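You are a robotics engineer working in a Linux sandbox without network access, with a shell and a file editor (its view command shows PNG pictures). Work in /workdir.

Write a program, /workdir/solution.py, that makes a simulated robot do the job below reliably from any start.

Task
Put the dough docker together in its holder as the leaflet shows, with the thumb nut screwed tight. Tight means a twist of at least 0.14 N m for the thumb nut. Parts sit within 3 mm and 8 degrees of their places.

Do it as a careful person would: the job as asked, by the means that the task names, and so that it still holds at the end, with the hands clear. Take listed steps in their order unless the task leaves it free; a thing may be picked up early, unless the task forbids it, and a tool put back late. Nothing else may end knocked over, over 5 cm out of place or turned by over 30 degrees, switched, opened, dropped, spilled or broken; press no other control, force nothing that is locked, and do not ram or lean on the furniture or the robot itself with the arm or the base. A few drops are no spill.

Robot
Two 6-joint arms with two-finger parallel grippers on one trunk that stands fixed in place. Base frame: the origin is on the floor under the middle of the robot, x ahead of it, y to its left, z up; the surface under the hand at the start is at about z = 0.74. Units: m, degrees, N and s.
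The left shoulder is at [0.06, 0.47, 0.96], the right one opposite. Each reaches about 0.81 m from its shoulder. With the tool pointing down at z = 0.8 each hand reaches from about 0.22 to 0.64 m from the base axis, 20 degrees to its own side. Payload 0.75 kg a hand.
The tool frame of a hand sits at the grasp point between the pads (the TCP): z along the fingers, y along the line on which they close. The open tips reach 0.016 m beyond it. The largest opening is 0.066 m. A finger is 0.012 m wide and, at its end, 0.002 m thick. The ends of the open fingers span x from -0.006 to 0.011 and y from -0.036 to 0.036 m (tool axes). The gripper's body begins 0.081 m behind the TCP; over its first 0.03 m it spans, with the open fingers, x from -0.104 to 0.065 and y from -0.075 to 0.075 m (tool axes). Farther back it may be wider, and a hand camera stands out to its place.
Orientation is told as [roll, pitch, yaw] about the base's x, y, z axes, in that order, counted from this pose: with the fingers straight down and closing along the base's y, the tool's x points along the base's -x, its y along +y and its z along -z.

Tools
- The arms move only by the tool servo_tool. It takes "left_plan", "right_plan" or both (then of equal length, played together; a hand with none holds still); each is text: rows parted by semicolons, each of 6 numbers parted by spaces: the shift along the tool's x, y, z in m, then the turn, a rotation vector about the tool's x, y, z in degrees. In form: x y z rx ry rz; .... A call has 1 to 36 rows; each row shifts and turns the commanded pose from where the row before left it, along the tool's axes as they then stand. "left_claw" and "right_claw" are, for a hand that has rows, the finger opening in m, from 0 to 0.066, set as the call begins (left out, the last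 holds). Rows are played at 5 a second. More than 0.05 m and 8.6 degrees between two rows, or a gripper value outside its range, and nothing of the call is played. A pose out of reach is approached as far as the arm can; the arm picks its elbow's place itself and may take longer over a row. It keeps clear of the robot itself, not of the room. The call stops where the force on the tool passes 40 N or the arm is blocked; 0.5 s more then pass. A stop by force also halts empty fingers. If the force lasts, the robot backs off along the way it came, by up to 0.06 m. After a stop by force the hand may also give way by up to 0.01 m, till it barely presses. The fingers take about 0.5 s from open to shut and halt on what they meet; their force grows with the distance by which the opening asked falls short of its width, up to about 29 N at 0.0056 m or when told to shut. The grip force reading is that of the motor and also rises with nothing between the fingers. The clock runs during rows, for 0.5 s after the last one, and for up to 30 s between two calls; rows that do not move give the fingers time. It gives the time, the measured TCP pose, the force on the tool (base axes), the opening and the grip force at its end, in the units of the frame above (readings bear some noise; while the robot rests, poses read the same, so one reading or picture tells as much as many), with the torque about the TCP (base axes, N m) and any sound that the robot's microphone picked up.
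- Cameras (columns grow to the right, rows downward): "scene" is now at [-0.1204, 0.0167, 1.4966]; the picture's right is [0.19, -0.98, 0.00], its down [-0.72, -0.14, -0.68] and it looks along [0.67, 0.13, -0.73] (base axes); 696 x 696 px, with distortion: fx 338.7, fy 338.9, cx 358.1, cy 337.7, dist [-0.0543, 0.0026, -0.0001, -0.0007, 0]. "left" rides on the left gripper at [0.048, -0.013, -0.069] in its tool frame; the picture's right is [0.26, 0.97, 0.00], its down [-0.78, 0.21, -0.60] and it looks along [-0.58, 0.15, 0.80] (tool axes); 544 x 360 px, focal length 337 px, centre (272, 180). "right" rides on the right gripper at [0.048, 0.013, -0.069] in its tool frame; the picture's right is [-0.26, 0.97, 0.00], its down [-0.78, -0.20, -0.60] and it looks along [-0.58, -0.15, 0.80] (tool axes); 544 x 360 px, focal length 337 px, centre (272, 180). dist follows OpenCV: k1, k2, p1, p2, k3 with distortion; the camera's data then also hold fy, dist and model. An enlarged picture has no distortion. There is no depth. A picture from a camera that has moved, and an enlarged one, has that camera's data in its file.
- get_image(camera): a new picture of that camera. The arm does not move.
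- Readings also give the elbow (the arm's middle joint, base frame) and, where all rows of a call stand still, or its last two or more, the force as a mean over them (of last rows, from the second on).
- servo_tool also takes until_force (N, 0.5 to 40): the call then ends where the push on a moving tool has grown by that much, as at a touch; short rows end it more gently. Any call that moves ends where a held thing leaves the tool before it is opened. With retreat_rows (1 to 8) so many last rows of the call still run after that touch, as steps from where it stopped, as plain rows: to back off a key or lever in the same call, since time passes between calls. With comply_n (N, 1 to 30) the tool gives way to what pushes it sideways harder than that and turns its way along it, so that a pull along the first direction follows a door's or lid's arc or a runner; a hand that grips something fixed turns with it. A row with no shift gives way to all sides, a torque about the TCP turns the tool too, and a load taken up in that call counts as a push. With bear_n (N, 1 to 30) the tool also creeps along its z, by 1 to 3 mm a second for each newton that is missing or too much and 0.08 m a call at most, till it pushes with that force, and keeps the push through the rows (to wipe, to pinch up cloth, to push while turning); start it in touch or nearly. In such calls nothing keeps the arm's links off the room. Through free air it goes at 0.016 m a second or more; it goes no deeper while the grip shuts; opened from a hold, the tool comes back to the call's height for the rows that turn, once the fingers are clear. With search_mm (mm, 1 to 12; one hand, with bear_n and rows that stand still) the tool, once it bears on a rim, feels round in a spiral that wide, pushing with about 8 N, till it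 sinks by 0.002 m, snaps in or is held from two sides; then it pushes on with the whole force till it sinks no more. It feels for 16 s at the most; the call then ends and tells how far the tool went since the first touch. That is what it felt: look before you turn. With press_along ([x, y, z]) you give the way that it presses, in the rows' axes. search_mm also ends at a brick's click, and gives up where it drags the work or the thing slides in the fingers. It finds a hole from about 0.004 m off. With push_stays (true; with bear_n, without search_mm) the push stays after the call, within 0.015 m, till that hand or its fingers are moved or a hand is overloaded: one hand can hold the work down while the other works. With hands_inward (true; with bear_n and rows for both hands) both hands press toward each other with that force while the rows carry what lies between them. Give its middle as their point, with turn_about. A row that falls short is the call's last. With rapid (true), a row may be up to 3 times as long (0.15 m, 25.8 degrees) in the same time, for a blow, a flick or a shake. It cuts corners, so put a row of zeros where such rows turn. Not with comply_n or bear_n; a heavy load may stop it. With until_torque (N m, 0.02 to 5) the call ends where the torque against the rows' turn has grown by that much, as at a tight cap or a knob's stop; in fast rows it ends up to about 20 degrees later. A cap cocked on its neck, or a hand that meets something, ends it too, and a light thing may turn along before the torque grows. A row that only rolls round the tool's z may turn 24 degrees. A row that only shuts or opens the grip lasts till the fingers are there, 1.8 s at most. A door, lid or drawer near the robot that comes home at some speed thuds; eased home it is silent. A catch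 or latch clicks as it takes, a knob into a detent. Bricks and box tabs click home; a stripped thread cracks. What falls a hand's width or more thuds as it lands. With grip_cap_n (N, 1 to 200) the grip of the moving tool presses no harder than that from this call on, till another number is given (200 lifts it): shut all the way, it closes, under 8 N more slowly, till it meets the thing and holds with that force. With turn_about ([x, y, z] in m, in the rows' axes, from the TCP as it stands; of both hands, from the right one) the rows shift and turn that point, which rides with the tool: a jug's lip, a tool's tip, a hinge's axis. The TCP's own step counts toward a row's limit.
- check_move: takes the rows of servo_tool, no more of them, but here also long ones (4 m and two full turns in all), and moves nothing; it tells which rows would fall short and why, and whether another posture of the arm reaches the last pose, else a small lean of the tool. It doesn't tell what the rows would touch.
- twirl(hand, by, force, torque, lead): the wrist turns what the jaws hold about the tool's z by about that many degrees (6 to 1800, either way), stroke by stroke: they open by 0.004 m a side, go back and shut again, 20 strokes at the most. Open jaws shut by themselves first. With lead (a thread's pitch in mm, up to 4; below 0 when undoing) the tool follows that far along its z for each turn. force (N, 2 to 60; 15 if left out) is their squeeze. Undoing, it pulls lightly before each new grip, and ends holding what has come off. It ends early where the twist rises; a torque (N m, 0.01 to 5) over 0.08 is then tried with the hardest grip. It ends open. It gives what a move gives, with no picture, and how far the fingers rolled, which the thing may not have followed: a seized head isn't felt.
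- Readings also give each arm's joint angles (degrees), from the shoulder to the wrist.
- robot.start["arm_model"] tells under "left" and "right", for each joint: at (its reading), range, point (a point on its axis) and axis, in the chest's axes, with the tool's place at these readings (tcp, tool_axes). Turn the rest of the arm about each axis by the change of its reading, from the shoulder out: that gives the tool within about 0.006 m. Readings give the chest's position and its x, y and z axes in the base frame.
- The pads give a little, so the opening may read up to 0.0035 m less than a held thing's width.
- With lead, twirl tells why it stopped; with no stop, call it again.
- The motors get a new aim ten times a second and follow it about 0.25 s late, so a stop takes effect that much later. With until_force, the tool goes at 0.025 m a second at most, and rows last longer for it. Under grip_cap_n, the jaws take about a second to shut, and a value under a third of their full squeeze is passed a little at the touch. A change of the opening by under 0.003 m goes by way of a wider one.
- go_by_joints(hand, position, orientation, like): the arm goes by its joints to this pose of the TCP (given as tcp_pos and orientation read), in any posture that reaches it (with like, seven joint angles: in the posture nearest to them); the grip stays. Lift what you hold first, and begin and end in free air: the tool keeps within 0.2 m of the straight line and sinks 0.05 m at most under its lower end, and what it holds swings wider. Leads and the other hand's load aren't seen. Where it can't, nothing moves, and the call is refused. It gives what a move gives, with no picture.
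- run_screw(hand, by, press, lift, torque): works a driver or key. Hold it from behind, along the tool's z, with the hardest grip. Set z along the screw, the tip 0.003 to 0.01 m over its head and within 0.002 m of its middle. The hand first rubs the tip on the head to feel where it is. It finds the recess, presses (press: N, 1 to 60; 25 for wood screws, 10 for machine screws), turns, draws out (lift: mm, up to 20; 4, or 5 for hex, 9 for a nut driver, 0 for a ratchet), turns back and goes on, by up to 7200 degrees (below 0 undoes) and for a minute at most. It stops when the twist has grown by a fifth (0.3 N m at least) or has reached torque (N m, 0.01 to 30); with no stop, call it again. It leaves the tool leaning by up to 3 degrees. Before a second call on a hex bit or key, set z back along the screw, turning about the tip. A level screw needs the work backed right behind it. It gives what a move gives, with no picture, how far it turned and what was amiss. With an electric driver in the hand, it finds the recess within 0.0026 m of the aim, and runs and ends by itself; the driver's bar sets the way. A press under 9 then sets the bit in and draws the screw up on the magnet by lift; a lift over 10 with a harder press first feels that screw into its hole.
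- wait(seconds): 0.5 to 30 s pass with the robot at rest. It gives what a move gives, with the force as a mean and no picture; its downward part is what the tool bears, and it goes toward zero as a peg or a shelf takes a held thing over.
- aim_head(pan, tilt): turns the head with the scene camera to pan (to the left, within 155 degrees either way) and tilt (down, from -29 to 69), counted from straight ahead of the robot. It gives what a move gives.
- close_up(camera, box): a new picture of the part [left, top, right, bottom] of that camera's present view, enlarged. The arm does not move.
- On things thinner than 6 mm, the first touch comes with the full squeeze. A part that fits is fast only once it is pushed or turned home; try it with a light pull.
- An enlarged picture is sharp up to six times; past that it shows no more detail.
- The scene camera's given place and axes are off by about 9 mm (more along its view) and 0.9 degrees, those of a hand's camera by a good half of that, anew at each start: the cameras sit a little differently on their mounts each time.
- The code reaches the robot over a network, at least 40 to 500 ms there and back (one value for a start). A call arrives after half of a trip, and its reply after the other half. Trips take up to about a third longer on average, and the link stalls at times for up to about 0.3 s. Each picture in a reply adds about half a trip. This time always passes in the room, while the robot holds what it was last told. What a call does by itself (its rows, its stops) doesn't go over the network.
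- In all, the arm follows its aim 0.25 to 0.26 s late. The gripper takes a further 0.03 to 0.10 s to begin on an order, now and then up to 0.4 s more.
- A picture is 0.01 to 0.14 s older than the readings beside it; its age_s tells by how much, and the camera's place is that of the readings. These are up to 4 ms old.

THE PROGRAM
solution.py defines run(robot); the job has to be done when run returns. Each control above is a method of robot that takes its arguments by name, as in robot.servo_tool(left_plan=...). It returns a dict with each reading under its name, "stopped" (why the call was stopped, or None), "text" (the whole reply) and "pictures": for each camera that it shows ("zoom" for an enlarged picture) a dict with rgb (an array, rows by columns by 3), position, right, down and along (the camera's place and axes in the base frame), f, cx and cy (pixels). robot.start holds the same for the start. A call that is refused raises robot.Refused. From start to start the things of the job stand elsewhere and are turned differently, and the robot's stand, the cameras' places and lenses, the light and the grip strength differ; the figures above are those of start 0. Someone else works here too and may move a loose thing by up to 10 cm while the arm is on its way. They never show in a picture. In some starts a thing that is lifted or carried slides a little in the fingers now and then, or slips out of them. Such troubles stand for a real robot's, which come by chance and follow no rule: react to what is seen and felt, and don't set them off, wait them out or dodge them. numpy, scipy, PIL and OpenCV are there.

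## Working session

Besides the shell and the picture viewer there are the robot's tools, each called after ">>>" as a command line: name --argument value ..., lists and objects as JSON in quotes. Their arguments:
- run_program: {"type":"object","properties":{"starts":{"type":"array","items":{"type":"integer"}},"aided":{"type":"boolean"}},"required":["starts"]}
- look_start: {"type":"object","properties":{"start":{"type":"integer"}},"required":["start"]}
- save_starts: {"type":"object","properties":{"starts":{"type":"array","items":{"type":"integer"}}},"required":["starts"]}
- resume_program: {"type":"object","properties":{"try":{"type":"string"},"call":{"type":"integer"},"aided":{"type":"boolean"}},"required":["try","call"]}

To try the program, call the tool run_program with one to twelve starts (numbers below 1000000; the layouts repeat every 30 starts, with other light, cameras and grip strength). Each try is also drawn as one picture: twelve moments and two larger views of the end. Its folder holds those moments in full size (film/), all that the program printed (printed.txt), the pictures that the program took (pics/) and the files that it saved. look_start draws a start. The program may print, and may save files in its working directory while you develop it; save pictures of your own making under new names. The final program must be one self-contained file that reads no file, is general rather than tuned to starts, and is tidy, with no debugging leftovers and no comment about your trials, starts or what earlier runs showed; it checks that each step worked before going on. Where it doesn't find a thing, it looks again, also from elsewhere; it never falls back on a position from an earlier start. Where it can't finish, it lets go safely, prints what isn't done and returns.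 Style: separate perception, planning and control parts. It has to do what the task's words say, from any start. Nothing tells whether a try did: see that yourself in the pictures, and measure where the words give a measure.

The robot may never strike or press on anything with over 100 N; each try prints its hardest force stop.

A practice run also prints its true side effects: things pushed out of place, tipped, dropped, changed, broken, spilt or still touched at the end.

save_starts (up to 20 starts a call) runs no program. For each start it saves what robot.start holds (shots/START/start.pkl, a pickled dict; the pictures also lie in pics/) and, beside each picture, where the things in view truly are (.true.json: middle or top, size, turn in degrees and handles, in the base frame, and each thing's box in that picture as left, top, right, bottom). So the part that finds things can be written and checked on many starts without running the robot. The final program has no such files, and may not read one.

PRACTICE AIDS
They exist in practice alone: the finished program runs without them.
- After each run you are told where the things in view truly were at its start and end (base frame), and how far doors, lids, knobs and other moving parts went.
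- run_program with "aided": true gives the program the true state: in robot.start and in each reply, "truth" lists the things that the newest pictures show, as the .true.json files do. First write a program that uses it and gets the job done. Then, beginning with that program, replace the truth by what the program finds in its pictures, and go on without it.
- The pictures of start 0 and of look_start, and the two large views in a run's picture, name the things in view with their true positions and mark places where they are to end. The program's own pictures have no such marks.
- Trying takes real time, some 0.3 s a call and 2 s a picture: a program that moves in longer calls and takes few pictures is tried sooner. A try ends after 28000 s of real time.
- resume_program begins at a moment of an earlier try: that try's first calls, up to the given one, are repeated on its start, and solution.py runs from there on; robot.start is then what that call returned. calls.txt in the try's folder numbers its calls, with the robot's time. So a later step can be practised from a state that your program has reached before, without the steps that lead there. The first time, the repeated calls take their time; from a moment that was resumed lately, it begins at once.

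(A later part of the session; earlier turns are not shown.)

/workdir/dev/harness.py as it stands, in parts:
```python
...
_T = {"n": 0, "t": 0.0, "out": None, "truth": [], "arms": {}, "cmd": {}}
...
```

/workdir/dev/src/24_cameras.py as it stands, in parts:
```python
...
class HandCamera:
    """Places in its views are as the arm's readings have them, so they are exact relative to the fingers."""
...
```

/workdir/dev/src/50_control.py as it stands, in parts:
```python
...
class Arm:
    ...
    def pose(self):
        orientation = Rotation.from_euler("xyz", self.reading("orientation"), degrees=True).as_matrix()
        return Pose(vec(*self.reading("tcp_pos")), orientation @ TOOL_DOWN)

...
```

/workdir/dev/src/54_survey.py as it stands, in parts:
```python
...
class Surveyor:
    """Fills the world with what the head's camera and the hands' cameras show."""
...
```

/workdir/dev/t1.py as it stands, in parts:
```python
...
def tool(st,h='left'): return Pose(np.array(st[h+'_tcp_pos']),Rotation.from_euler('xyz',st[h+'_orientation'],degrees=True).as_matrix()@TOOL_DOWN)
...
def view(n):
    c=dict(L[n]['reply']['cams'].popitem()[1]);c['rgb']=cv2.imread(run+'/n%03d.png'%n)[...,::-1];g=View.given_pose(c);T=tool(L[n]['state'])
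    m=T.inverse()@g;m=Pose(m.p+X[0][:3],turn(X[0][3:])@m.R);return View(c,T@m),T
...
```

```bash
cd /workdir; cat dev/src/53_nut.py dev/src/54_survey.py dev/src/60_job.py
```

```text
# ---- Screwing the nut on ---------------------------------------------------------------------

@dataclass(frozen=True)
class Pace:
    """How to turn the nut: the grip, the turn in a row, the rows between two readings and the twist at which to stop."""
    grip: float
    row_turn: float
    rows: int
    twist: float


RUNNING = Pace(16.0, 6 * DEG, 8, 0.18)
NEARING = Pace(16.0, 6 * DEG, 2, 0.18)
TIGHTENING = Pace(24.0, 3 * DEG, 1, 0.28)


class NutDriver:
    """Turns the nut stroke by stroke. The hand may lean, so it swings around the axle rather than rolling."""

    OVERLAP = 12 * DEG

    def __init__(self, hand, station):
        """Find the tip from all sides of the stroke, as the readings' errors differ between them."""
        self.hand, self.station = hand, station
        self.headings = np.linspace(station.heading - station.stroke, station.heading, int(station.stroke / (50 * DEG)) + 2)
        self.tips = [hand.sight_axle(NUT, heading, station.tilt) for heading in self.headings]
        self.heading, self.depth, self.yaw = station.heading, 0.0, 0.0

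    def foot(self, heading, depth):
        """The pose of the nut's foot, so far below the tip, for the hand at that heading."""
        values = [np.interp(heading, self.headings, column) for column in np.array([(*t.p, *t.axis) for t in self.tips]).T]
        return Pose(values[:3] - depth * UP, turn_between(UP, unit(vec(*values[3:]))))

    def pose(self, heading, depth):
        foot, axes = self.foot(heading, depth), tool_axes(heading, self.station.tilt)
        if self.hand.load:
            return self.hand.holding(foot, axes)
        return grasp_pose(NUT, foot.p + NUT.height / 2 * foot.axis, levelled(axes, foot.axis))

    def arc(self, heading, depth, row_turn):
        """Joint angles, row by row, for swinging the hand to that heading."""
        headings = np.linspace(self.heading, heading, int(abs(heading - self.heading) / row_turn) + 2)
        return [self.hand.arm.kinematics.inverse(self.hand.planner.within_reach(self.pose(h, depth))) for h in headings]

    def start(self):
        """Set the nut in the hand on the tip."""
        hand, station = self.hand, self.station
        hand.set_on_tip(self.foot(station.heading, 0), tool_axes(station.heading, station.tilt), 4 * MM)
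        self.yaw, self.depth = (hand.arm.pose @ hand.load.pose).yaw, AXLE_CONE
        hand.world.count += 1

    def stroke(self, pace):
        """Turn the nut till the stroke ends or the twist has risen, and let it go; give the last twist."""
        arm = self.hand.arm
        press = 2 * MM if self.depth < THREAD_END / 2 else 0.5 * MM
        commands = arm.commands_for(self.arc(self.headings[0], self.depth + press, pace.row_turn))
        try:
            for first in range(0, len(commands), pace.rows):
                before = arm.pose
                arm.play(commands[first:first + pace.rows])
                turned = (arm.pose @ before.inverse()).yaw
                self.heading, self.yaw = self.heading + turned, self.yaw + turned
                self.depth = min(self.depth - turned / (2 * np.pi) * THREAD_PITCH, THREAD_END)
                note("   turn", dg(turned), "F", arm.reading("force"), "T", arm.reading("torque"), "w", mm(arm.opening), "lag", dg(arm.command - arm.joints))  #DEV
                if arm.twist > pace.twist:
                    break
            return arm.twist
        finally:
            self.hand.let_go()

    def expected(self):
        foot = self.foot(self.heading, self.depth)
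        return Part(NUT, Pose(foot.p + NUT.height / 2 * foot.axis, foot.R @ rot_z(self.yaw)))

    def look(self):
        """The nut as seen between the open fingers, or None."""
        guess = self.expected()
        seen = self.hand.see(guess, 5 * MM) or self.hand.see(guess, 9 * MM, yaw_known=False)
        if seen is None or norm(seen.pose.p - guess.pose.p) > 9 * MM:
            return None
        self.depth = min(self.depth + 0.4 * (guess.pose.p - seen.pose.p)[2], THREAD_END)
        note("   nut depth", mm(self.depth), "slip", dg(wrap(seen.pose.yaw - self.yaw, NUT.period)))  #DEV
        self.yaw += wrap(seen.pose.yaw - self.yaw, NUT.period)
        pose = self.expected().pose
        return Part(NUT, Pose(vec(*seen.pose.p[:2], pose.p[2]), pose.R))

    def regrip(self, force):
        """Go back and take the nut anew, with each pad across two lobes."""
        hand, last = self.hand, self.station.heading + self.OVERLAP
        heading = last - (last - self.yaw - NUT.period / 2) % NUT.period
        hand.arm.follow(self.arc(heading, self.depth, 7.5 * DEG), rest=1)
        self.heading = heading
        seen = self.look()
        nut = seen or self.expected()
        hand.settle(grasp_pose(NUT, nut.pose.p, levelled(tool_axes(heading, self.station.tilt), nut.pose.axis)), 1.5 * MM)
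        try:
            hand.close_on(nut, force)
        except Trouble:
            if seen is None:
                hand.world.count -= 1
            raise

    def screw(self):
        """Run the nut down to the thread's end; then, with a new and harder grip, tighten it."""
        pace = RUNNING
        for _ in range(int(2 * THREAD_END / THREAD_PITCH * 2 * np.pi / self.station.stroke)):
            if not self.hand.load:
                self.regrip(pace.grip)
            twist, near_end = self.stroke(pace), self.depth > THREAD_END - 2.5 * MM
            if pace is TIGHTENING and twist > pace.twist:
                if not near_end:
                    raise Trouble("the nut jams before the thread's end")
                return
            pace = TIGHTENING if twist > RUNNING.twist else NEARING if near_end else RUNNING
        raise Trouble("the nut does not get tight")

    def leave(self):
        if self.hand.load:
            self.hand.let_go()
        self.hand.go(self.pose(self.heading, -10 * MM), 0.06)


# ---- Looking over the table ----------------------------------------------------------------

class Surveyor:
    """Fills the world with what the head's camera and the hands' cameras show."""

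    def __init__(self, link, world, hands):
        self.world, self.hands = world, hands
        self.scene = SceneCamera(link)

    def work(self, hand):
        """Get the other arm out of this one's way."""
        for other in self.hands.values():
            if other is not hand:
                other.park()
        return hand

    def find_holder(self):
        for pan in (0, 25, -25):
            self.scene.aim(pan * DEG)
            whole = self.scene.whole()
            guesses = holder_guesses(whole)
            fit = fit_holder(whole, guesses, 12 * MM, 0.015) if guesses else None
            note("holder", fit and (round(fit.support, 2), mm(fit.pose.p)))  #DEV
            if fit and fit.support > 0.6:
                return fit.pose
        raise Trouble("the holder is not to be seen")

    def anchor(self):
        """Find the holder and the leaflet, and bring the head's camera into line with the arms' readings."""
        world, scene = self.world, self.scene
        scene.correction, world.holder = ORIGIN, None
        rough = self.find_holder()
        scene.aim(np.arctan2(rough.p[1], rough.p[0] + 0.1))
        whole = scene.whole()
        view = scene.close(whole, whole.project(rough.out(vec(80, 0, 80) * MM)), 0.16 * whole.scale(rough.p))
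        seen, leaflet = fit_holder(view, [rough], 15 * MM, 0.012), fit_leaflet(whole, rough)
        note("anchor", round(seen.support, 2), round(leaflet.support, 2))  #DEV
        if seen.support < 0.6 or leaflet.support < 0.6:
            raise Trouble("the holder or its leaflet can't be made out")
        world.holder, world.leaflet = on_table(view, seen.pose), on_table(whole, leaflet.pose)
        try:
            place = self.holder_by_hand()
        except Trouble:
            world.holder = None
            raise
        world.holder = Pose(vec(*place[:2], TABLE_Z), world.holder.R)
        scene.correction = world.holder @ seen.pose.inverse()
        whole.pose = scene.correction @ whole.pose
        world.leaflet = on_table(whole, scene.correction @ leaflet.pose)
        note("holder", mm(world.holder.p), dg(world.holder.yaw), "leaflet", mm(world.leaflet.p), dg(world.leaflet.yaw))  #DEV

    def holder_by_hand(self):
        """The holder's place as a hand finds it from above."""
        holder = self.world.holder
        marks = holder.out(vec(*itertools.product((-60, 80, 220), (-60, 60), (0,)), (0, 0, 193)) * MM)
        options = sorted(self.lookouts(holder.p), key=lambda option: norm((option[1].p - holder.p)[:2])
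                         - in_sight(option[0].camera.outlook(option[1]), marks).mean())
        for hand, pose in options[:30:10]:
            self.work(hand).travel(pose, FULL_OPENING)
            seen = self.holder_in(hand.camera.whole())
            if seen:
                return hand.camera.trued(seen.p, seen.axis)
        raise Trouble("no hand finds the holder")

    def holder_in(self, view):
        """The holder's pose in a hand camera's view, or None."""
        holder = self.world.holder
        if in_sight(view, holder.out(vec((0, 0, 0), (80, 0, 0), (160, 0, 0)) * MM)).sum() < 2:
            return None
        guesses = [Pose(holder.p + k * UP, holder.R @ rot_z(yaw * DEG)) for k in (0, -0.015, 0.015) for yaw in (0, -5, 5)]
        fit = fit_holder(view, guesses, 0.06, 0.06)
        note("   holder by hand", round(fit.support, 2), fit.pose and (mm(fit.pose.p), dg(fit.pose.axis[:2])))  #DEV
        show("holder", view, holder_shape, fit.pose, behind_fingers, "%.2f" % fit.support)  #DEV
        return fit.pose if fit.support > 0.63 else None

    def lookouts(self, middle):
        return [(hand, pose) for hand in self.hands.values() for pose in hand.planner.lookouts(middle, self.world.solids())]

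    def table_points(self):
        """Places on the table at which a loose part may lie."""
        world = self.world
        x, y = np.meshgrid(np.arange(0.2, 0.78, 0.015), world.holder.p[1] + np.arange(-0.42, 0.39, 0.015))
        points = np.c_[x.ravel(), y.ravel(), np.full(x.size, TABLE_Z + 8 * MM)]
        return points[np.min([solid.distance(points) for solid in world.fixtures()], 0) > 12 * MM]

    def survey(self):
        """Find the missing parts: first with the head's camera, then with a hand's where that could not see."""
        world = self.world
        self.work(None)
        if world.holder is None:
            self.anchor()
            self.work(None)
        whole, points, hiding = self.scene.whole(), self.table_points(), world.fixtures() + [DECK]
        known, world.parts = world.parts, []
        world.enter(distinct([item for view in self.scene.tiles(whole, points) for item in spot_parts(view, world.fixtures())]))
        world.enter([part for part in known if not clearly_seen(whole, part.pose.p[None], hiding)[0]])
        doubt = np.where(clearly_seen(whole, points, hiding), 0.03, 1.0)
        doubt *= np.exp(-np.maximum(np.linalg.norm(points - world.holder.p, axis=1) - 0.2, 0) / 0.15)
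        for _ in range(8):
            note("survey", *[world.missing(kind) for kind in KINDS])  #DEV
            if world.complete:
                return
            self.search(points, doubt)

    def search(self, points, doubt):
        """Look with a hand from where most of the doubtful places show, and lower the doubt about those."""
        world, hiding = self.world, self.world.fixtures() + [DECK]
        likeliest = np.argsort(-doubt * self.hands["left"].planner.random.uniform(0.5, 1, len(doubt)))[:200]
        options = self.lookouts(points[likeliest[0]]) + self.lookouts(world.holder.p)[::3]
        hand, pose = max(options, key=lambda o: doubt[likeliest] @ in_sight(o[0].camera.outlook(o[1]), points[likeliest], hiding))
        self.work(hand).travel(pose, FULL_OPENING)
        view = hand.camera.whole()
        seen = self.holder_in(view)
        if seen:
            view.pose, view.tool = [world.holder @ seen.inverse() @ pose for pose in (view.pose, view.tool)]
        parts = distinct(spot_parts(view, world.fixtures()))
        offsets = [known.pose.p - part.pose.p for part in parts for known in world.parts
                   if known.kind is part.kind and norm(known.pose.p - part.pose.p) < 30 * MM]
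        offset = np.median(offsets, 0) if offsets and not seen else 0
        world.enter([Part(part.kind, part.pose.shifted(offset)) for part in parts])
        doubt[clearly_seen(view, points, hiding)] *= 0.05


def clearly_seen(view, points, solids):
    """Which places show in the view with enough around them to make out a part."""
    return np.all([in_sight(view, points + 18 * MM * offset, solids) for offset in (0, EX, -EX, EY, -EY)], 0)


# ======================================================================================
# The job
# ======================================================================================

class Job:
    """Takes one step after another, and looks over the table anew whenever one has not worked out."""

    MOST_TROUBLES = 8

    def __init__(self, robot):
        self.link = Link(robot)
        self.world = World()
        self.hands = {name: Hand(self.link, name, self.world) for name in HANDS}
        self.surveyor = Surveyor(self.link, self.world, self.hands)
        self.strategy = Strategy(self.world, {name: hand.planner for name, hand in self.hands.items()})
        self.last_hand = self.driver = None
        self.prepared = self.tight = False
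        self.setbacks = (Trouble, robot.Refused)

    def hand(self, name):
        self.last_hand = name
        return self.surveyor.work(self.hands[name])

    def prepare(self):
        """Park the arms, and find each camera's place on its hand against a plain background."""
        for hand in self.hands.values():
            hand.arm.synchronise()
            calibrated = hand.camera.calibrate()
            hand.park()
            if not calibrated and not hand.camera.calibrate():
                raise Trouble(f"the {hand.name} camera does not show the fingers")
        self.prepared = True

    def step(self):
        for part in self.world.parts:
            move = self.strategy.tidying(part)
            note("tidy", part.kind.name, mm(part.pose.p), type(move).__name__, round(move.cost, 1), mm(move.shift if isinstance(move, Drag) else move.spot)) if move else None  #DEV
            if isinstance(move, Drag):
                return self.hand(move.hand).drag(part, move)
            if isinstance(move, Relay):
                self.hand(move.grasp.hand).take(part, move.grasp)
                return self.hand(move.grasp.hand).put_down(move.spot, move.placing)
        transfer = self.strategy.next_transfer(self.last_hand)
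        if transfer is None:
            raise Trouble(f"there is no {ASSEMBLY[self.world.count].name} to be had")
        hand, station, kind = self.hand(transfer.grasp.hand), transfer.station, transfer.part.kind
        note("=== part", self.world.count, kind.name, mm(transfer.part.pose.p), hand.name, "heading", dg(transfer.grasp.heading), "tilt", dg(station.tilt), "station", dg(station.heading), dg(station.stroke), "cost", round(transfer.cost, 1))  #DEV
        if kind is NUT:
            self.driver = NutDriver(hand, station)
            hand.take(transfer.part, transfer.grasp)
            return self.driver.start()
        tip = hand.sight_axle(kind, station.heading, station.tilt)
        hand.take(transfer.part, transfer.grasp)
        hand.thread(tip, station)

    def empty_hands(self):
        for hand in self.hands.values():
            if hand.load and hand.still_holds():
                part = Part(hand.load.kind, hand.arm.pose @ hand.load.pose)
                relay = self.strategy.relay_with(part, replace(hand.grasp, cost=0))
                if relay is None:
                    raise Trouble(f"there is no place to put the {part.kind.name} down")
                hand.put_down(relay.spot, relay.placing)
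            hand.load = None

    def advance(self):
        if not self.prepared:
            return self.prepare()
        if self.world.count == len(ASSEMBLY):
            self.driver.screw()
            self.tight = True
            return
        self.empty_hands()
        if not self.world.complete:
            self.surveyor.survey()
        self.step()

    def do(self):
        """Work till the nut is tight, or till one step has failed too often."""
        troubles, reached = 0, 0
        while not self.tight:
            try:
                self.advance()
            except self.setbacks as trouble:
                note("TROUBLE", trouble)  #DEV
                troubles = troubles + 1 if self.world.count <= reached else 1
                reached = max(reached, self.world.count)
                if troubles == self.MOST_TROUBLES:
                    raise

    def withdraw(self):
        """Put down whatever is held and take both hands clear of the work."""
        with suppress(*self.setbacks):
            if self.world.count == len(ASSEMBLY):
                self.driver.leave()
            self.empty_hands()
        for hand in self.hands.values():
            for _ in range(3):
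                with suppress(*self.setbacks):
                    hand.park()

    def remainder(self):
        """What is still to do, in words."""
        left = [kind.name for kind in ASSEMBLY[self.world.count:]]
        return (f"put on the {', '.join(left)}; " if left else "") + "tighten the thumb nut"


def run(robot):
    job = Job(robot)
    try:
        job.do()
        print("Done: the docker is put together and its thumb nut is tight.")
    except job.setbacks as trouble:
        print(f"Not done, as {trouble}. Still to do: {job.remainder()}.")
    job.withdraw()
```

```bash
cd /workdir; cat dev/replay.py dev/drawing.py dev/mock.py dev/tr.sh dev/truths.py dev/pics.py dev/calls.py; ls runs | tail -40; df -h /workdir | tail -1
```

```text
"""replay.py RUN [from to] : run the run's own solution (or --new: the present one) on the recorded replies, drawing fits."""
import sys,pickle,os,glob
args=[a for a in sys.argv[1:] if not a.startswith('--')]
run_dir=sorted(glob.glob('/workdir/runs/%s*'%args[0]))[0]
lo,hi=(int(args[1]),int(args[2])) if len(args)>2 else (0,10**9)
src='/workdir/solution.py' if '--new' in sys.argv else run_dir+'/solution.py'
exec(compile(open(src).read(),src,'exec'))
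exec(open('/workdir/dev/drawing.py').read())
class Done(BaseException): pass
class Player:
    class Refused(Exception): pass
    def __init__(s):
        s.it=replies(run_dir); s.start=next(s.it)[2]; _T['truth']=s.start.get('truth',[])
    def __getattr__(s,name):
        def call(**k):
            e=next(s.it,None); _T['n']+=1
            if e is None or _T['n']>hi: raise Done
            if e[0]!=name: print('DIVERGED at',_T['n'],name,'vs',e[0]); raise Done
            if isinstance(e[2],str): raise s.Refused(e[2])
            _T['t']=e[2].get('time',_T['t'])
            if e[2].get('truth'): _T['truth']=e[2]['truth']
            return e[2]
        return call
ims=[];SIZE=int(os.environ.get('SIZE',260));TAG=os.environ.get('TAG','')
def show(tag,view,shape,pose,hidden=None,text='',whole=False):
    if lo<=_T['n']<=hi and TAG in tag:
        crop=(view.size/2,view.size.max()) if whole or os.environ.get('WHOLE') else None
        try: im=draw(view,shape,pose,crop=crop,hidden=hidden,size=SIZE)
        except Exception as x: im=cv2.resize(view.rgb[...,::-1].copy(),(SIZE,SIZE))
        ims.append(label(label(im,'%d %s'%(_T['n'],tag)),text,1))
_note=note
def note(*a):
    if lo<=_T['n']<=hi and '--quiet' not in sys.argv: _note(*a)
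_T['out']=sys.stdout
if os.environ.get('HOOK'): exec(open(os.environ['HOOK']).read())
try: _run(Player())
except Done: pass
finally:
    if ims: sheet(ims[-int(os.environ.get('MAX',30)):],int(os.environ.get('COLS',6)))
def draw(view,shape,pose,crop=None,hidden=None,size=400,im=None,gamma=.8):
    o,P,N=visible_outline(view,shape,pose,hidden)
    if crop is None:
        lo,hi=P.min(0),P.max(0);c=(lo+hi)/2;w=(hi-lo).max()*1.25
    else: c,w=crop
    k=size/w;M=np.array([[k,0,size/2-k*c[0]+(k-1)/2],[0,k,size/2-k*c[1]+(k-1)/2]])
    if im is None:
        im=cv2.warpAffine(np.ascontiguousarray(view.rgb[...,::-1]),M,(size,size),flags=cv2.INTER_CUBIC);im=(255*(im/255.)**gamma).astype(np.uint8)
    for p in P:
        q=(p-c)*k+size/2-.5;cv2.circle(im,(int(q[0]*16),int(q[1]*16)),20,(0,255,0),-1,cv2.LINE_AA,4)
    return im
def label(im,t,row=0):
    cv2.putText(im,t,(3,13+14*row),0,.45,(0,0,0),3,cv2.LINE_AA);cv2.putText(im,t,(3,13+14*row),0,.45,(0,255,255),1,cv2.LINE_AA);return im
def sheet(ims,cols,out='/tmp/a.png'):
    while len(ims)%cols: ims=ims+[np.zeros_like(ims[0])]
    cv2.imwrite(out,np.vstack([np.hstack(ims[i:i+cols]) for i in range(0,len(ims),cols)]))
def residuals(view,shape,channel,pose,reach=.8*MM):
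    o,P,N=visible_outline(view,shape,pose,None);s=view.scale(pose.p)
    d,c=find_edges(view.channel(channel),P,N,o.signs,reach*s,np.clip(.13*MM*s,.8,2))
    return {g:(round(float(np.median(d[(o.groups==g)&(c>4)])/s/MM),2),int(np.median(c[o.groups==g]))) for g in set(o.groups) if ((o.groups==g)&(c>4)).any()}

def replies(run_dir):
    f=open(run_dir+'/replies.pkl','rb')
    while True:
        try: name,args,r=pickle.load(f)
        except EOFError: return
        if not isinstance(r,str):
            for p in r['pictures'].values(): p['rgb']=cv2.imdecode(p['rgb'],1)
        yield name,args,r
"""mock.py LAYOUTS [-v]: kinematic mock of the robot, perfect perception; finds logic errors, planning failures, tight clearances."""
import sys,glob,pickle,json,time
args=[a for a in sys.argv[1:] if not a.startswith('-')]; VERB='-v' in sys.argv
exec(''.join(open(f).read() for f in sorted(glob.glob('/workdir/dev/src/*.py'))))
np.set_printoptions(precision=4, suppress=True, linewidth=200); cv2.setNumThreads(1)
def mm(v): return np.round(np.asarray(v) / MM, 1)
def dg(v): return np.round(np.asarray(v) / DEG, 1)
def show(*a,**k): pass
def note(*a):
    if VERB or str(a[0]).startswith(('TROUBLE','STOP','!!')): print('[%4d %6.1f]'%(M.n,M.t),*a,flush=True)
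LEAF={0:(215,-13,-4),1:(210,49,1),2:(222,-15,0),3:(200,-52,1),4:(218,-43,1),5:(193,15,3),6:(215,11,0),7:(212,-5,5),8:(190,52,0),9:(207,-148,8),17:(215,-60,0)}
class Mock:
    class Refused(Exception): pass
    def __init__(s,k):
        s.start=S=pickle.load(open(f'/workdir/shots/{k}/start.pkl','rb'))
        T=json.load(open(f'/workdir/shots/{k}/pics/000_scene.true.json'))['things'];F=[t for t in T if t['name']=='docker frame'][0]['centre']
        H=Pose(vec(F[0],F[1]+.096,.74),rot_z(-90*DEG));l=LEAF.get(k,(205,0,0))
        s.W=World(H,Pose(H.p+vec(l[0],l[1],0)*MM,rot_z(l[2]*DEG)),[Part(kd,Pose(vec(*t['centre']),rot_z(t['yaw']*DEG))) for t in T for kd in KINDS if kd.name==t['name']])
        for kd in KINDS:
            while s.W.missing(kd)>0:
                p=Part(kd,Pose(H.p+vec(*np.random.uniform((-.15,-.25),(.1,.25)),kd.height/2)))
                if min(x.distance(p.pose.p.copy()) for x in s.W.solids())>kd.radius+.03: s.W.parts.append(p)
        s.r=dict(S);s.n=0;s.t=0;s.pics=0;s.K={h:Kinematics(S['arm_model'][h],vec(*S['chest position'])) for h in HANDS}
        s.cmd={h:s.pose(h) for h in HANDS};s.q={h:s.K[h].inverse(s.cmd[h]) for h in HANDS};s.held={h:None for h in HANDS};s.stack=[];s.drag=None;s.worst=1;s.turns=0
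    def pose(s,h): return Pose(vec(*s.r[h+'_tcp_pos']),Rotation.from_euler('xyz',s.r[h+'_orientation'],degrees=True).as_matrix()@TOOL_DOWN)
    def move(s,h):
        c=s.K[h].inverse(s.cmd[h]);old=s.pose(h)
        reach=norm((s.cmd[h].p-s.K[h].shoulder)[:2])
        f=vec(.17,-.2,.25,.2,.15,.2)*DEG;b=vec(-.17,-.3-4.45*reach,-.55,-.2,-.45,-.2)*DEG
        s.q[h]=np.clip(s.q[h],c-f,c-b);p=s.K[h].forward(s.q[h])
        if c[2]<3*DEG or c[1]>83*DEG or abs(c[5])>175*DEG or abs(c[3])>170*DEG: note('!! limit',h,dg(c))
        s.r[h+'_force']=[0,0,0]
        if s.held[h]:
            pen=TABLE_Z+s.held[h][0].kind.height/2-(p@s.held[h][1]).p[2]
            if pen>0: p=p.shifted(pen*UP);s.r[h+'_force']=[0,0,pen*1700]
        s.r[h+'_tcp_pos']=p.p.tolist();s.r[h+'_orientation']=Rotation.from_matrix(p.R@TOOL_DOWN).as_euler('xyz',degrees=True).tolist()
        if s.held[h]:
            part=s.held[h][0];part.pose=p@s.held[h][1]
            if part.kind is NUT and norm((part.pose.p-s.W.tip)[:2])<.003 and part.foot[2]<s.W.tip[2]:
                s.turns-=wrap((p@old.inverse()).yaw)/2/np.pi;part.pose=Pose(s.W.tip+(8.5-1.25*min(s.turns,6))*MM*UP,part.pose.R)
        sp=hand_spheres(s.r[h+'_width']);pts=p.out(sp[:,:3])
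        for part in s.W.parts:
            if s.held[h] and part is s.held[h][0]: continue
            for side in (1,-1):
              for e in (1,-1):
                c=FINGER_END+side*(FULL_OPENING/2+MM)*EY+e*4.9*MM*EX
                if norm((old.out(c)-part.pose.p)[:2])<(17 if part.kind is NUT else 3)*MM and old.out(c)[2]<part.pose.p[2]+part.kind.height/2-2*MM and s.r[h+'_width']>.06: part.pose=part.pose.shifted((p.out(c)-old.out(c))*vec(1,1,0))
        room=min((x.distance(pts)-sp[:,3]).min() for x in s.W.fixtures(max(len(s.stack)-1,0)))
        if room<0: note('!! hand in fixture',h,mm(room),mm(p.p))
        s.worst=min(s.worst,room)
    def reply(s):
        s.n+=1;s.t+=.3;return dict(s.r,time=s.t,stopped=None,text='',pictures={})
    def go_by_joints(s,hand,position,orientation,like=None):
        s.cmd[hand]=Pose(vec(*position),Rotation.from_euler('xyz',orientation,degrees=True).as_matrix()@TOOL_DOWN);s.move(hand);s.t+=1;return s.reply()
    def wait(s,seconds): s.t+=seconds;return s.reply()
    def servo_tool(s,**k):
        for h in HANDS:
            if h+'_plan' not in k: continue
            if h+'_claw' in k:
                w=k[h+'_claw'];p=s.pose(h)
                if w<.01:
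                    for part in s.W.parts+s.stack:
                        if norm(p.into(part.pose.p)-vec(.002,0,.011))<.012 and not s.held[h]: s.held[h]=(part,p.inverse()@part.pose)
                    w=s.held[h][0].kind.grip_width-.001 if s.held[h] else 0
                elif s.held[h]:
                    part=s.held[h][0];s.held[h]=None
                    if norm((part.pose.p-s.W.tip)[:2])<.002:
                        if part in s.W.parts: s.W.parts.remove(part);s.stack.append(part)
                        if part.kind is not NUT: part.pose=Pose(s.W.holder.p+(stack_height(len(s.stack))-part.kind.height/2)*UP,part.pose.R)
                    else:
                        note('put',mm(part.foot));part.pose=Pose(vec(*part.pose.p[:2],TABLE_Z+part.kind.height/2),rot_z(part.pose.yaw))
                s.r[h+'_width']=w
            rows=k[h+'_plan'].split(';');assert len(rows)<=36
            for row in rows:
                x=np.array(row.split(),float);assert norm(x[:3])<=.05 and norm(x[3:])<=8.6,x
                s.cmd[h]=s.cmd[h]@Pose(x[:3],turn(x[3:]*DEG));s.move(h);s.t+=.2
                s.r[h+'_torque']=[0,0,.35*(s.turns>6 and bool(s.held[h]))]
            s.t+=.5
        return s.reply()
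def _locate(self,kind,guess,doubt,yaw_known=True,hidden=None):
    M.pics+=1;M.t+=.4
    c=[p for p in M.W.parts+M.stack if p.kind is kind and norm(p.pose.p-guess.p)<doubt*1.3]
    if not c: return None
    p=min(c,key=lambda p:norm(p.pose.p-guess.p)).pose
    o=self.outlook(self.arm.pose);px=o.project(p.p)
    if not o.shows(px,kind.radius*o.scale(p.p)*.5): note('!! out of view',kind.name,px)
    return p
def _tip(self,guess,doubt,bare):
    M.pics+=1;M.t+=.4;o=self.outlook(self.arm.pose);px=o.project(M.W.tip)
    if not o.shows(px,20): note('!! tip out of view',px)
    return Pose(M.W.tip)
def _survey(self):
    self.work(None);w=self.world;w.holder,w.leaflet=M.W.holder,M.W.leaflet;self.work(None)
    w.parts=[Part(p.kind,p.pose.shifted(np.random.normal(size=3)*vec(3,3,0)*MM)) for p in M.W.parts];M.t+=25;M.pics+=15
HandCamera.locate,HandCamera.locate_tip,HandCamera.calibrate,Surveyor.survey=_locate,_tip,lambda s:True,_survey
if __name__=='__main__':
  for k in map(int,args):
    np.random.seed(k);M=Mock(k);t0=time.time()
    try: run(M)
    except Trouble as e: print('FAILED',e)
    print(k,'stack',len(M.stack),'turns',round(M.turns,1),'calls',M.n,'pics',M.pics,'sim',round(M.t),'cpu',round(time.time()-t0),'least room',mm(M.worst),flush=True)
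#!/bin/bash
# tr.sh RUN [from to] : compact trace
f=$(ls -d /workdir/runs/$1* | head -1)/trace.txt
awk -v a=${2:-0} -v b=${3:-99999} '{n=substr($0,2,4)+0; if(n>=a&&n<=b)print}' $f | sed -E "s/array\(//g; s/np.float64\(([^)]*)\)/\1/g; s/\]\)/]/g; s/, +/ /g; s/ +/ /g; s/\[ /[/g; s/ \]/]/g; s/'//g" | cut -c1-${W:-170}
"""truths.py RUN name-part lo hi: true pose of a thing whenever it changes"""
import sys,pickle,glob
d=sorted(glob.glob('/workdir/runs/%s*'%sys.argv[1]))[0];lo,hi=int(sys.argv[3]),int(sys.argv[4]);f=open(d+'/replies.pkl','rb');last={}
for n in range(hi+1):
    try: name,a,r=pickle.load(f)
    except EOFError: break
    if n<lo or isinstance(r,str): continue
    for t in r.get('truth') or []:
        if any(w in t['name'] for w in sys.argv[2].split(',')):
            s=str({k:v for k,v in t.items() if k not in('box','size','name')})
            if last.get(t['name'])!=s: print(n,t['name'],s)
            last[t['name']]=s
"""pics.py RUN calls... : sheet of the pictures of these calls"""
import sys,glob,pickle,cv2,os,numpy as np
MM=.001;exec(open('/workdir/dev/drawing.py').read())
d=sorted(glob.glob('/workdir/runs/%s*'%sys.argv[1]))[0];want=[int(a) for a in sys.argv[2:]];W=int(os.environ.get('SIZE',500));ims=[]
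for n,(name,a,r) in enumerate(replies(d)):
    if n>max(want): break
    if n in want and not isinstance(r,str):
        for c,p in r['pictures'].items():
            im=p['rgb'][...,::-1].copy();k=min(W/im.shape[1],W*2/3/im.shape[0]);im=cv2.resize(im,None,fx=k,fy=k,interpolation=cv2.INTER_AREA if k<1 else cv2.INTER_CUBIC)
            o=np.zeros((W*2//3+1,W,3),np.uint8);o[:im.shape[0],:im.shape[1]]=im;ims.append(label(o,'%d %s'%(n,c)))
sheet(ims,min(int(os.environ.get('COLS',3)),len(ims)))
"""calls.py RUN lo hi [-t]: readings of these calls"""
import sys,pickle,glob,numpy as np
d=sorted(glob.glob('/workdir/runs/%s*'%sys.argv[1]))[0];lo,hi=int(sys.argv[2]),int(sys.argv[3]);f=open(d+'/replies.pkl','rb')
for n in range(hi+1):
    try: name,a,r=pickle.load(f)
    except EOFError: break
    if n<lo: continue
    if isinstance(r,str): print(n,name,r);continue
    h='left' if 'left_plan' in a or a.get('hand')=='left' or a.get('camera')=='left' else 'right'
    rows=a.get(h+'_plan','').count(';')+1
    print(n,name,h,rows,{k:v for k,v in a.items() if 'plan' not in k and k not in('hand','camera')},r.get('time'),*[r.get(h+'_'+k) for k in('tcp_pos','orientation','force','torque','width','gripper_force','joint angles')] if h+'_tcp_pos' in r else '',r.get('stopped') or '')
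    if '-t' in sys.argv: print(r['text'])
007_start1
007_start3
008_start1
008_start3
009_start0
010_start0
011_start0
012_start14
013_start14
014_start14
015_start0
015_start1
015_start2
015_start3
015_start4
015_start5
015_start6
015_start7
015_start8
015_start9
016_start0
016_start11
016_start2
017_start0
017_start14
017_start2
018_start0
019_start0
020_start1
020_start10
020_start12
020_start15
020_start17
020_start3
020_start4
020_start5
020_start6
020_start7
020_start8
020_start9
/dev/vda        252G  3.2G   78G   4% /
```

```bash
cd /workdir; mkdir -p /workdir/dev/sets; cat > dev/hook_dump.py <<'EOF'
import atexit
_D={'tip':[],'holder':[]}
def _v(view): return dict(rgb=cv2.imencode('.png',view.rgb)[1],pose=(view.pose.p,view.pose.R),f=view.f,centre=view.centre,tool=view.tool and (view.tool.p,view.tool.R),opening=view.opening)
_last={}
_oclose=HandCamera.close
def _close(self,*a):
    _last['v']=v=_oclose(self,*a);return v
HandCamera.close=_close
_otip=HandCamera.locate_tip
def _tip(self,guess,doubt,bare):
    r=_otip(self,guess,doubt,bare)
    _D['tip'].append(dict(n=_T['n'],hand=self.arm.hand,view=_v(_last['v']),guess=guess,doubt=doubt,bare=bare,res=r and (r.p,r.R),frame=[t for t in _T['truth'] if 'frame' in t['name']]));return r
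HandCamera.locate_tip=_tip
_oh=Surveyor.holder_in
def _h(self,view):
    v=_v(view);r=_oh(self,view);h=self.world.holder
    _D['holder'].append(dict(n=_T['n'],view=v,guess=(h.p,h.R),res=r and (r.p,r.R),truth=_T['truth']));return r
Surveyor.holder_in=_h
atexit.register(lambda: pickle.dump(_D,open('/workdir/dev/sets/%s.pkl'%os.path.basename(run_dir),'wb')))
EOF
time (ls runs | grep ^020 | xargs -P2 -I{} sh -c 'HOOK=dev/hook_dump.py TAG=zzz timeout 280 python3 dev/replay.py {} --quiet > /tmp/rp_{}.txt 2>&1'); ls -la dev/sets; tail -n2 /tmp/rp_020*
```

```text
total 93136
drwxr-xr-x 2 agent agent     4096 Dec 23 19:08 .
drwxr-xr-x 4 agent agent     4096 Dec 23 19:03 ..
-rw-r--r-- 1 agent agent  8139411 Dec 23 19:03 020_start1.pkl
-rw-r--r-- 1 agent agent  4016918 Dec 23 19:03 020_start10.pkl
-rw-r--r-- 1 agent agent  5955227 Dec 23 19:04 020_start12.pkl
-rw-r--r-- 1 agent agent  1785823 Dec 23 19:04 020_start15.pkl
-rw-r--r-- 1 agent agent 19749113 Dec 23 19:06 020_start17.pkl
-rw-r--r-- 1 agent agent  5700091 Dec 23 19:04 020_start3.pkl
-rw-r--r-- 1 agent agent 11286799 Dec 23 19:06 020_start4.pkl
-rw-r--r-- 1 agent agent 10505281 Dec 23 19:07 020_start5.pkl
-rw-r--r-- 1 agent agent  7221656 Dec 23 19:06 020_start6.pkl
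-rw-r--r-- 1 agent agent  9882357 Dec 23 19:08 020_start7.pkl
-rw-r--r-- 1 agent agent  6121161 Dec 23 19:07 020_start8.pkl
-rw-r--r-- 1 agent agent  4979583 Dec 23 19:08 020_start9.pkl
==> /tmp/rp_020_start1.txt <==
Done: the docker is put together and its thumb nut is tight.

==> /tmp/rp_020_start10.txt <==
Not done, as the axle's tip can't be made out. Still to do: put on the end bush, pin wheel, wheel spacer, pin wheel, wheel spacer, pin wheel, wheel spacer, pin wheel, wheel spacer, pin wheel, wheel spacer, pin wheel, end bush, thumb nut; tighten the thumb nut.

==> /tmp/rp_020_start12.txt <==
Done: the docker is put together and its thumb nut is tight.

==> /tmp/rp_020_start15.txt <==
Not done, as the pin wheel is not where it was left. Still to do: put on the end bush, pin wheel, wheel spacer, pin wheel, wheel spacer, pin wheel, wheel spacer, pin wheel, wheel spacer, pin wheel, wheel spacer, pin wheel, end bush, thumb nut; tighten the thumb nut.

==> /tmp/rp_020_start17.txt <==
Not done, as the wheel spacer does not show at its place on the axle. Still to do: put on the wheel spacer, pin wheel, wheel spacer, pin wheel, wheel spacer, pin wheel, wheel spacer, pin wheel, wheel spacer, pin wheel, end bush, thumb nut; tighten the thumb nut.

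==> /tmp/rp_020_start3.txt <==
Done: the docker is put together and its thumb nut is tight.

==> /tmp/rp_020_start4.txt <==
Not done, as there is no pin wheel to be had. Still to do: put on the pin wheel, end bush, thumb nut; tighten the thumb nut.

==> /tmp/rp_020_start5.txt <==
Done: the docker is put together and its thumb nut is tight.

==> /tmp/rp_020_start6.txt <==
Done: the docker is put together and its thumb nut is tight.

==> /tmp/rp_020_start7.txt <==
Not done, as the wheel spacer does not show at its place on the axle. Still to do: put on the wheel spacer, pin wheel, wheel spacer, pin wheel, wheel spacer, pin wheel, wheel spacer, pin wheel, end bush, thumb nut; tighten the thumb nut.

==> /tmp/rp_020_start8.txt <==
Done: the docker is put together and its thumb nut is tight.

==> /tmp/rp_020_start9.txt <==
Done: the docker is put together and its thumb nut is tight.
real	5m18.697s
user	9m57.993s
sys	0m11.070s
```

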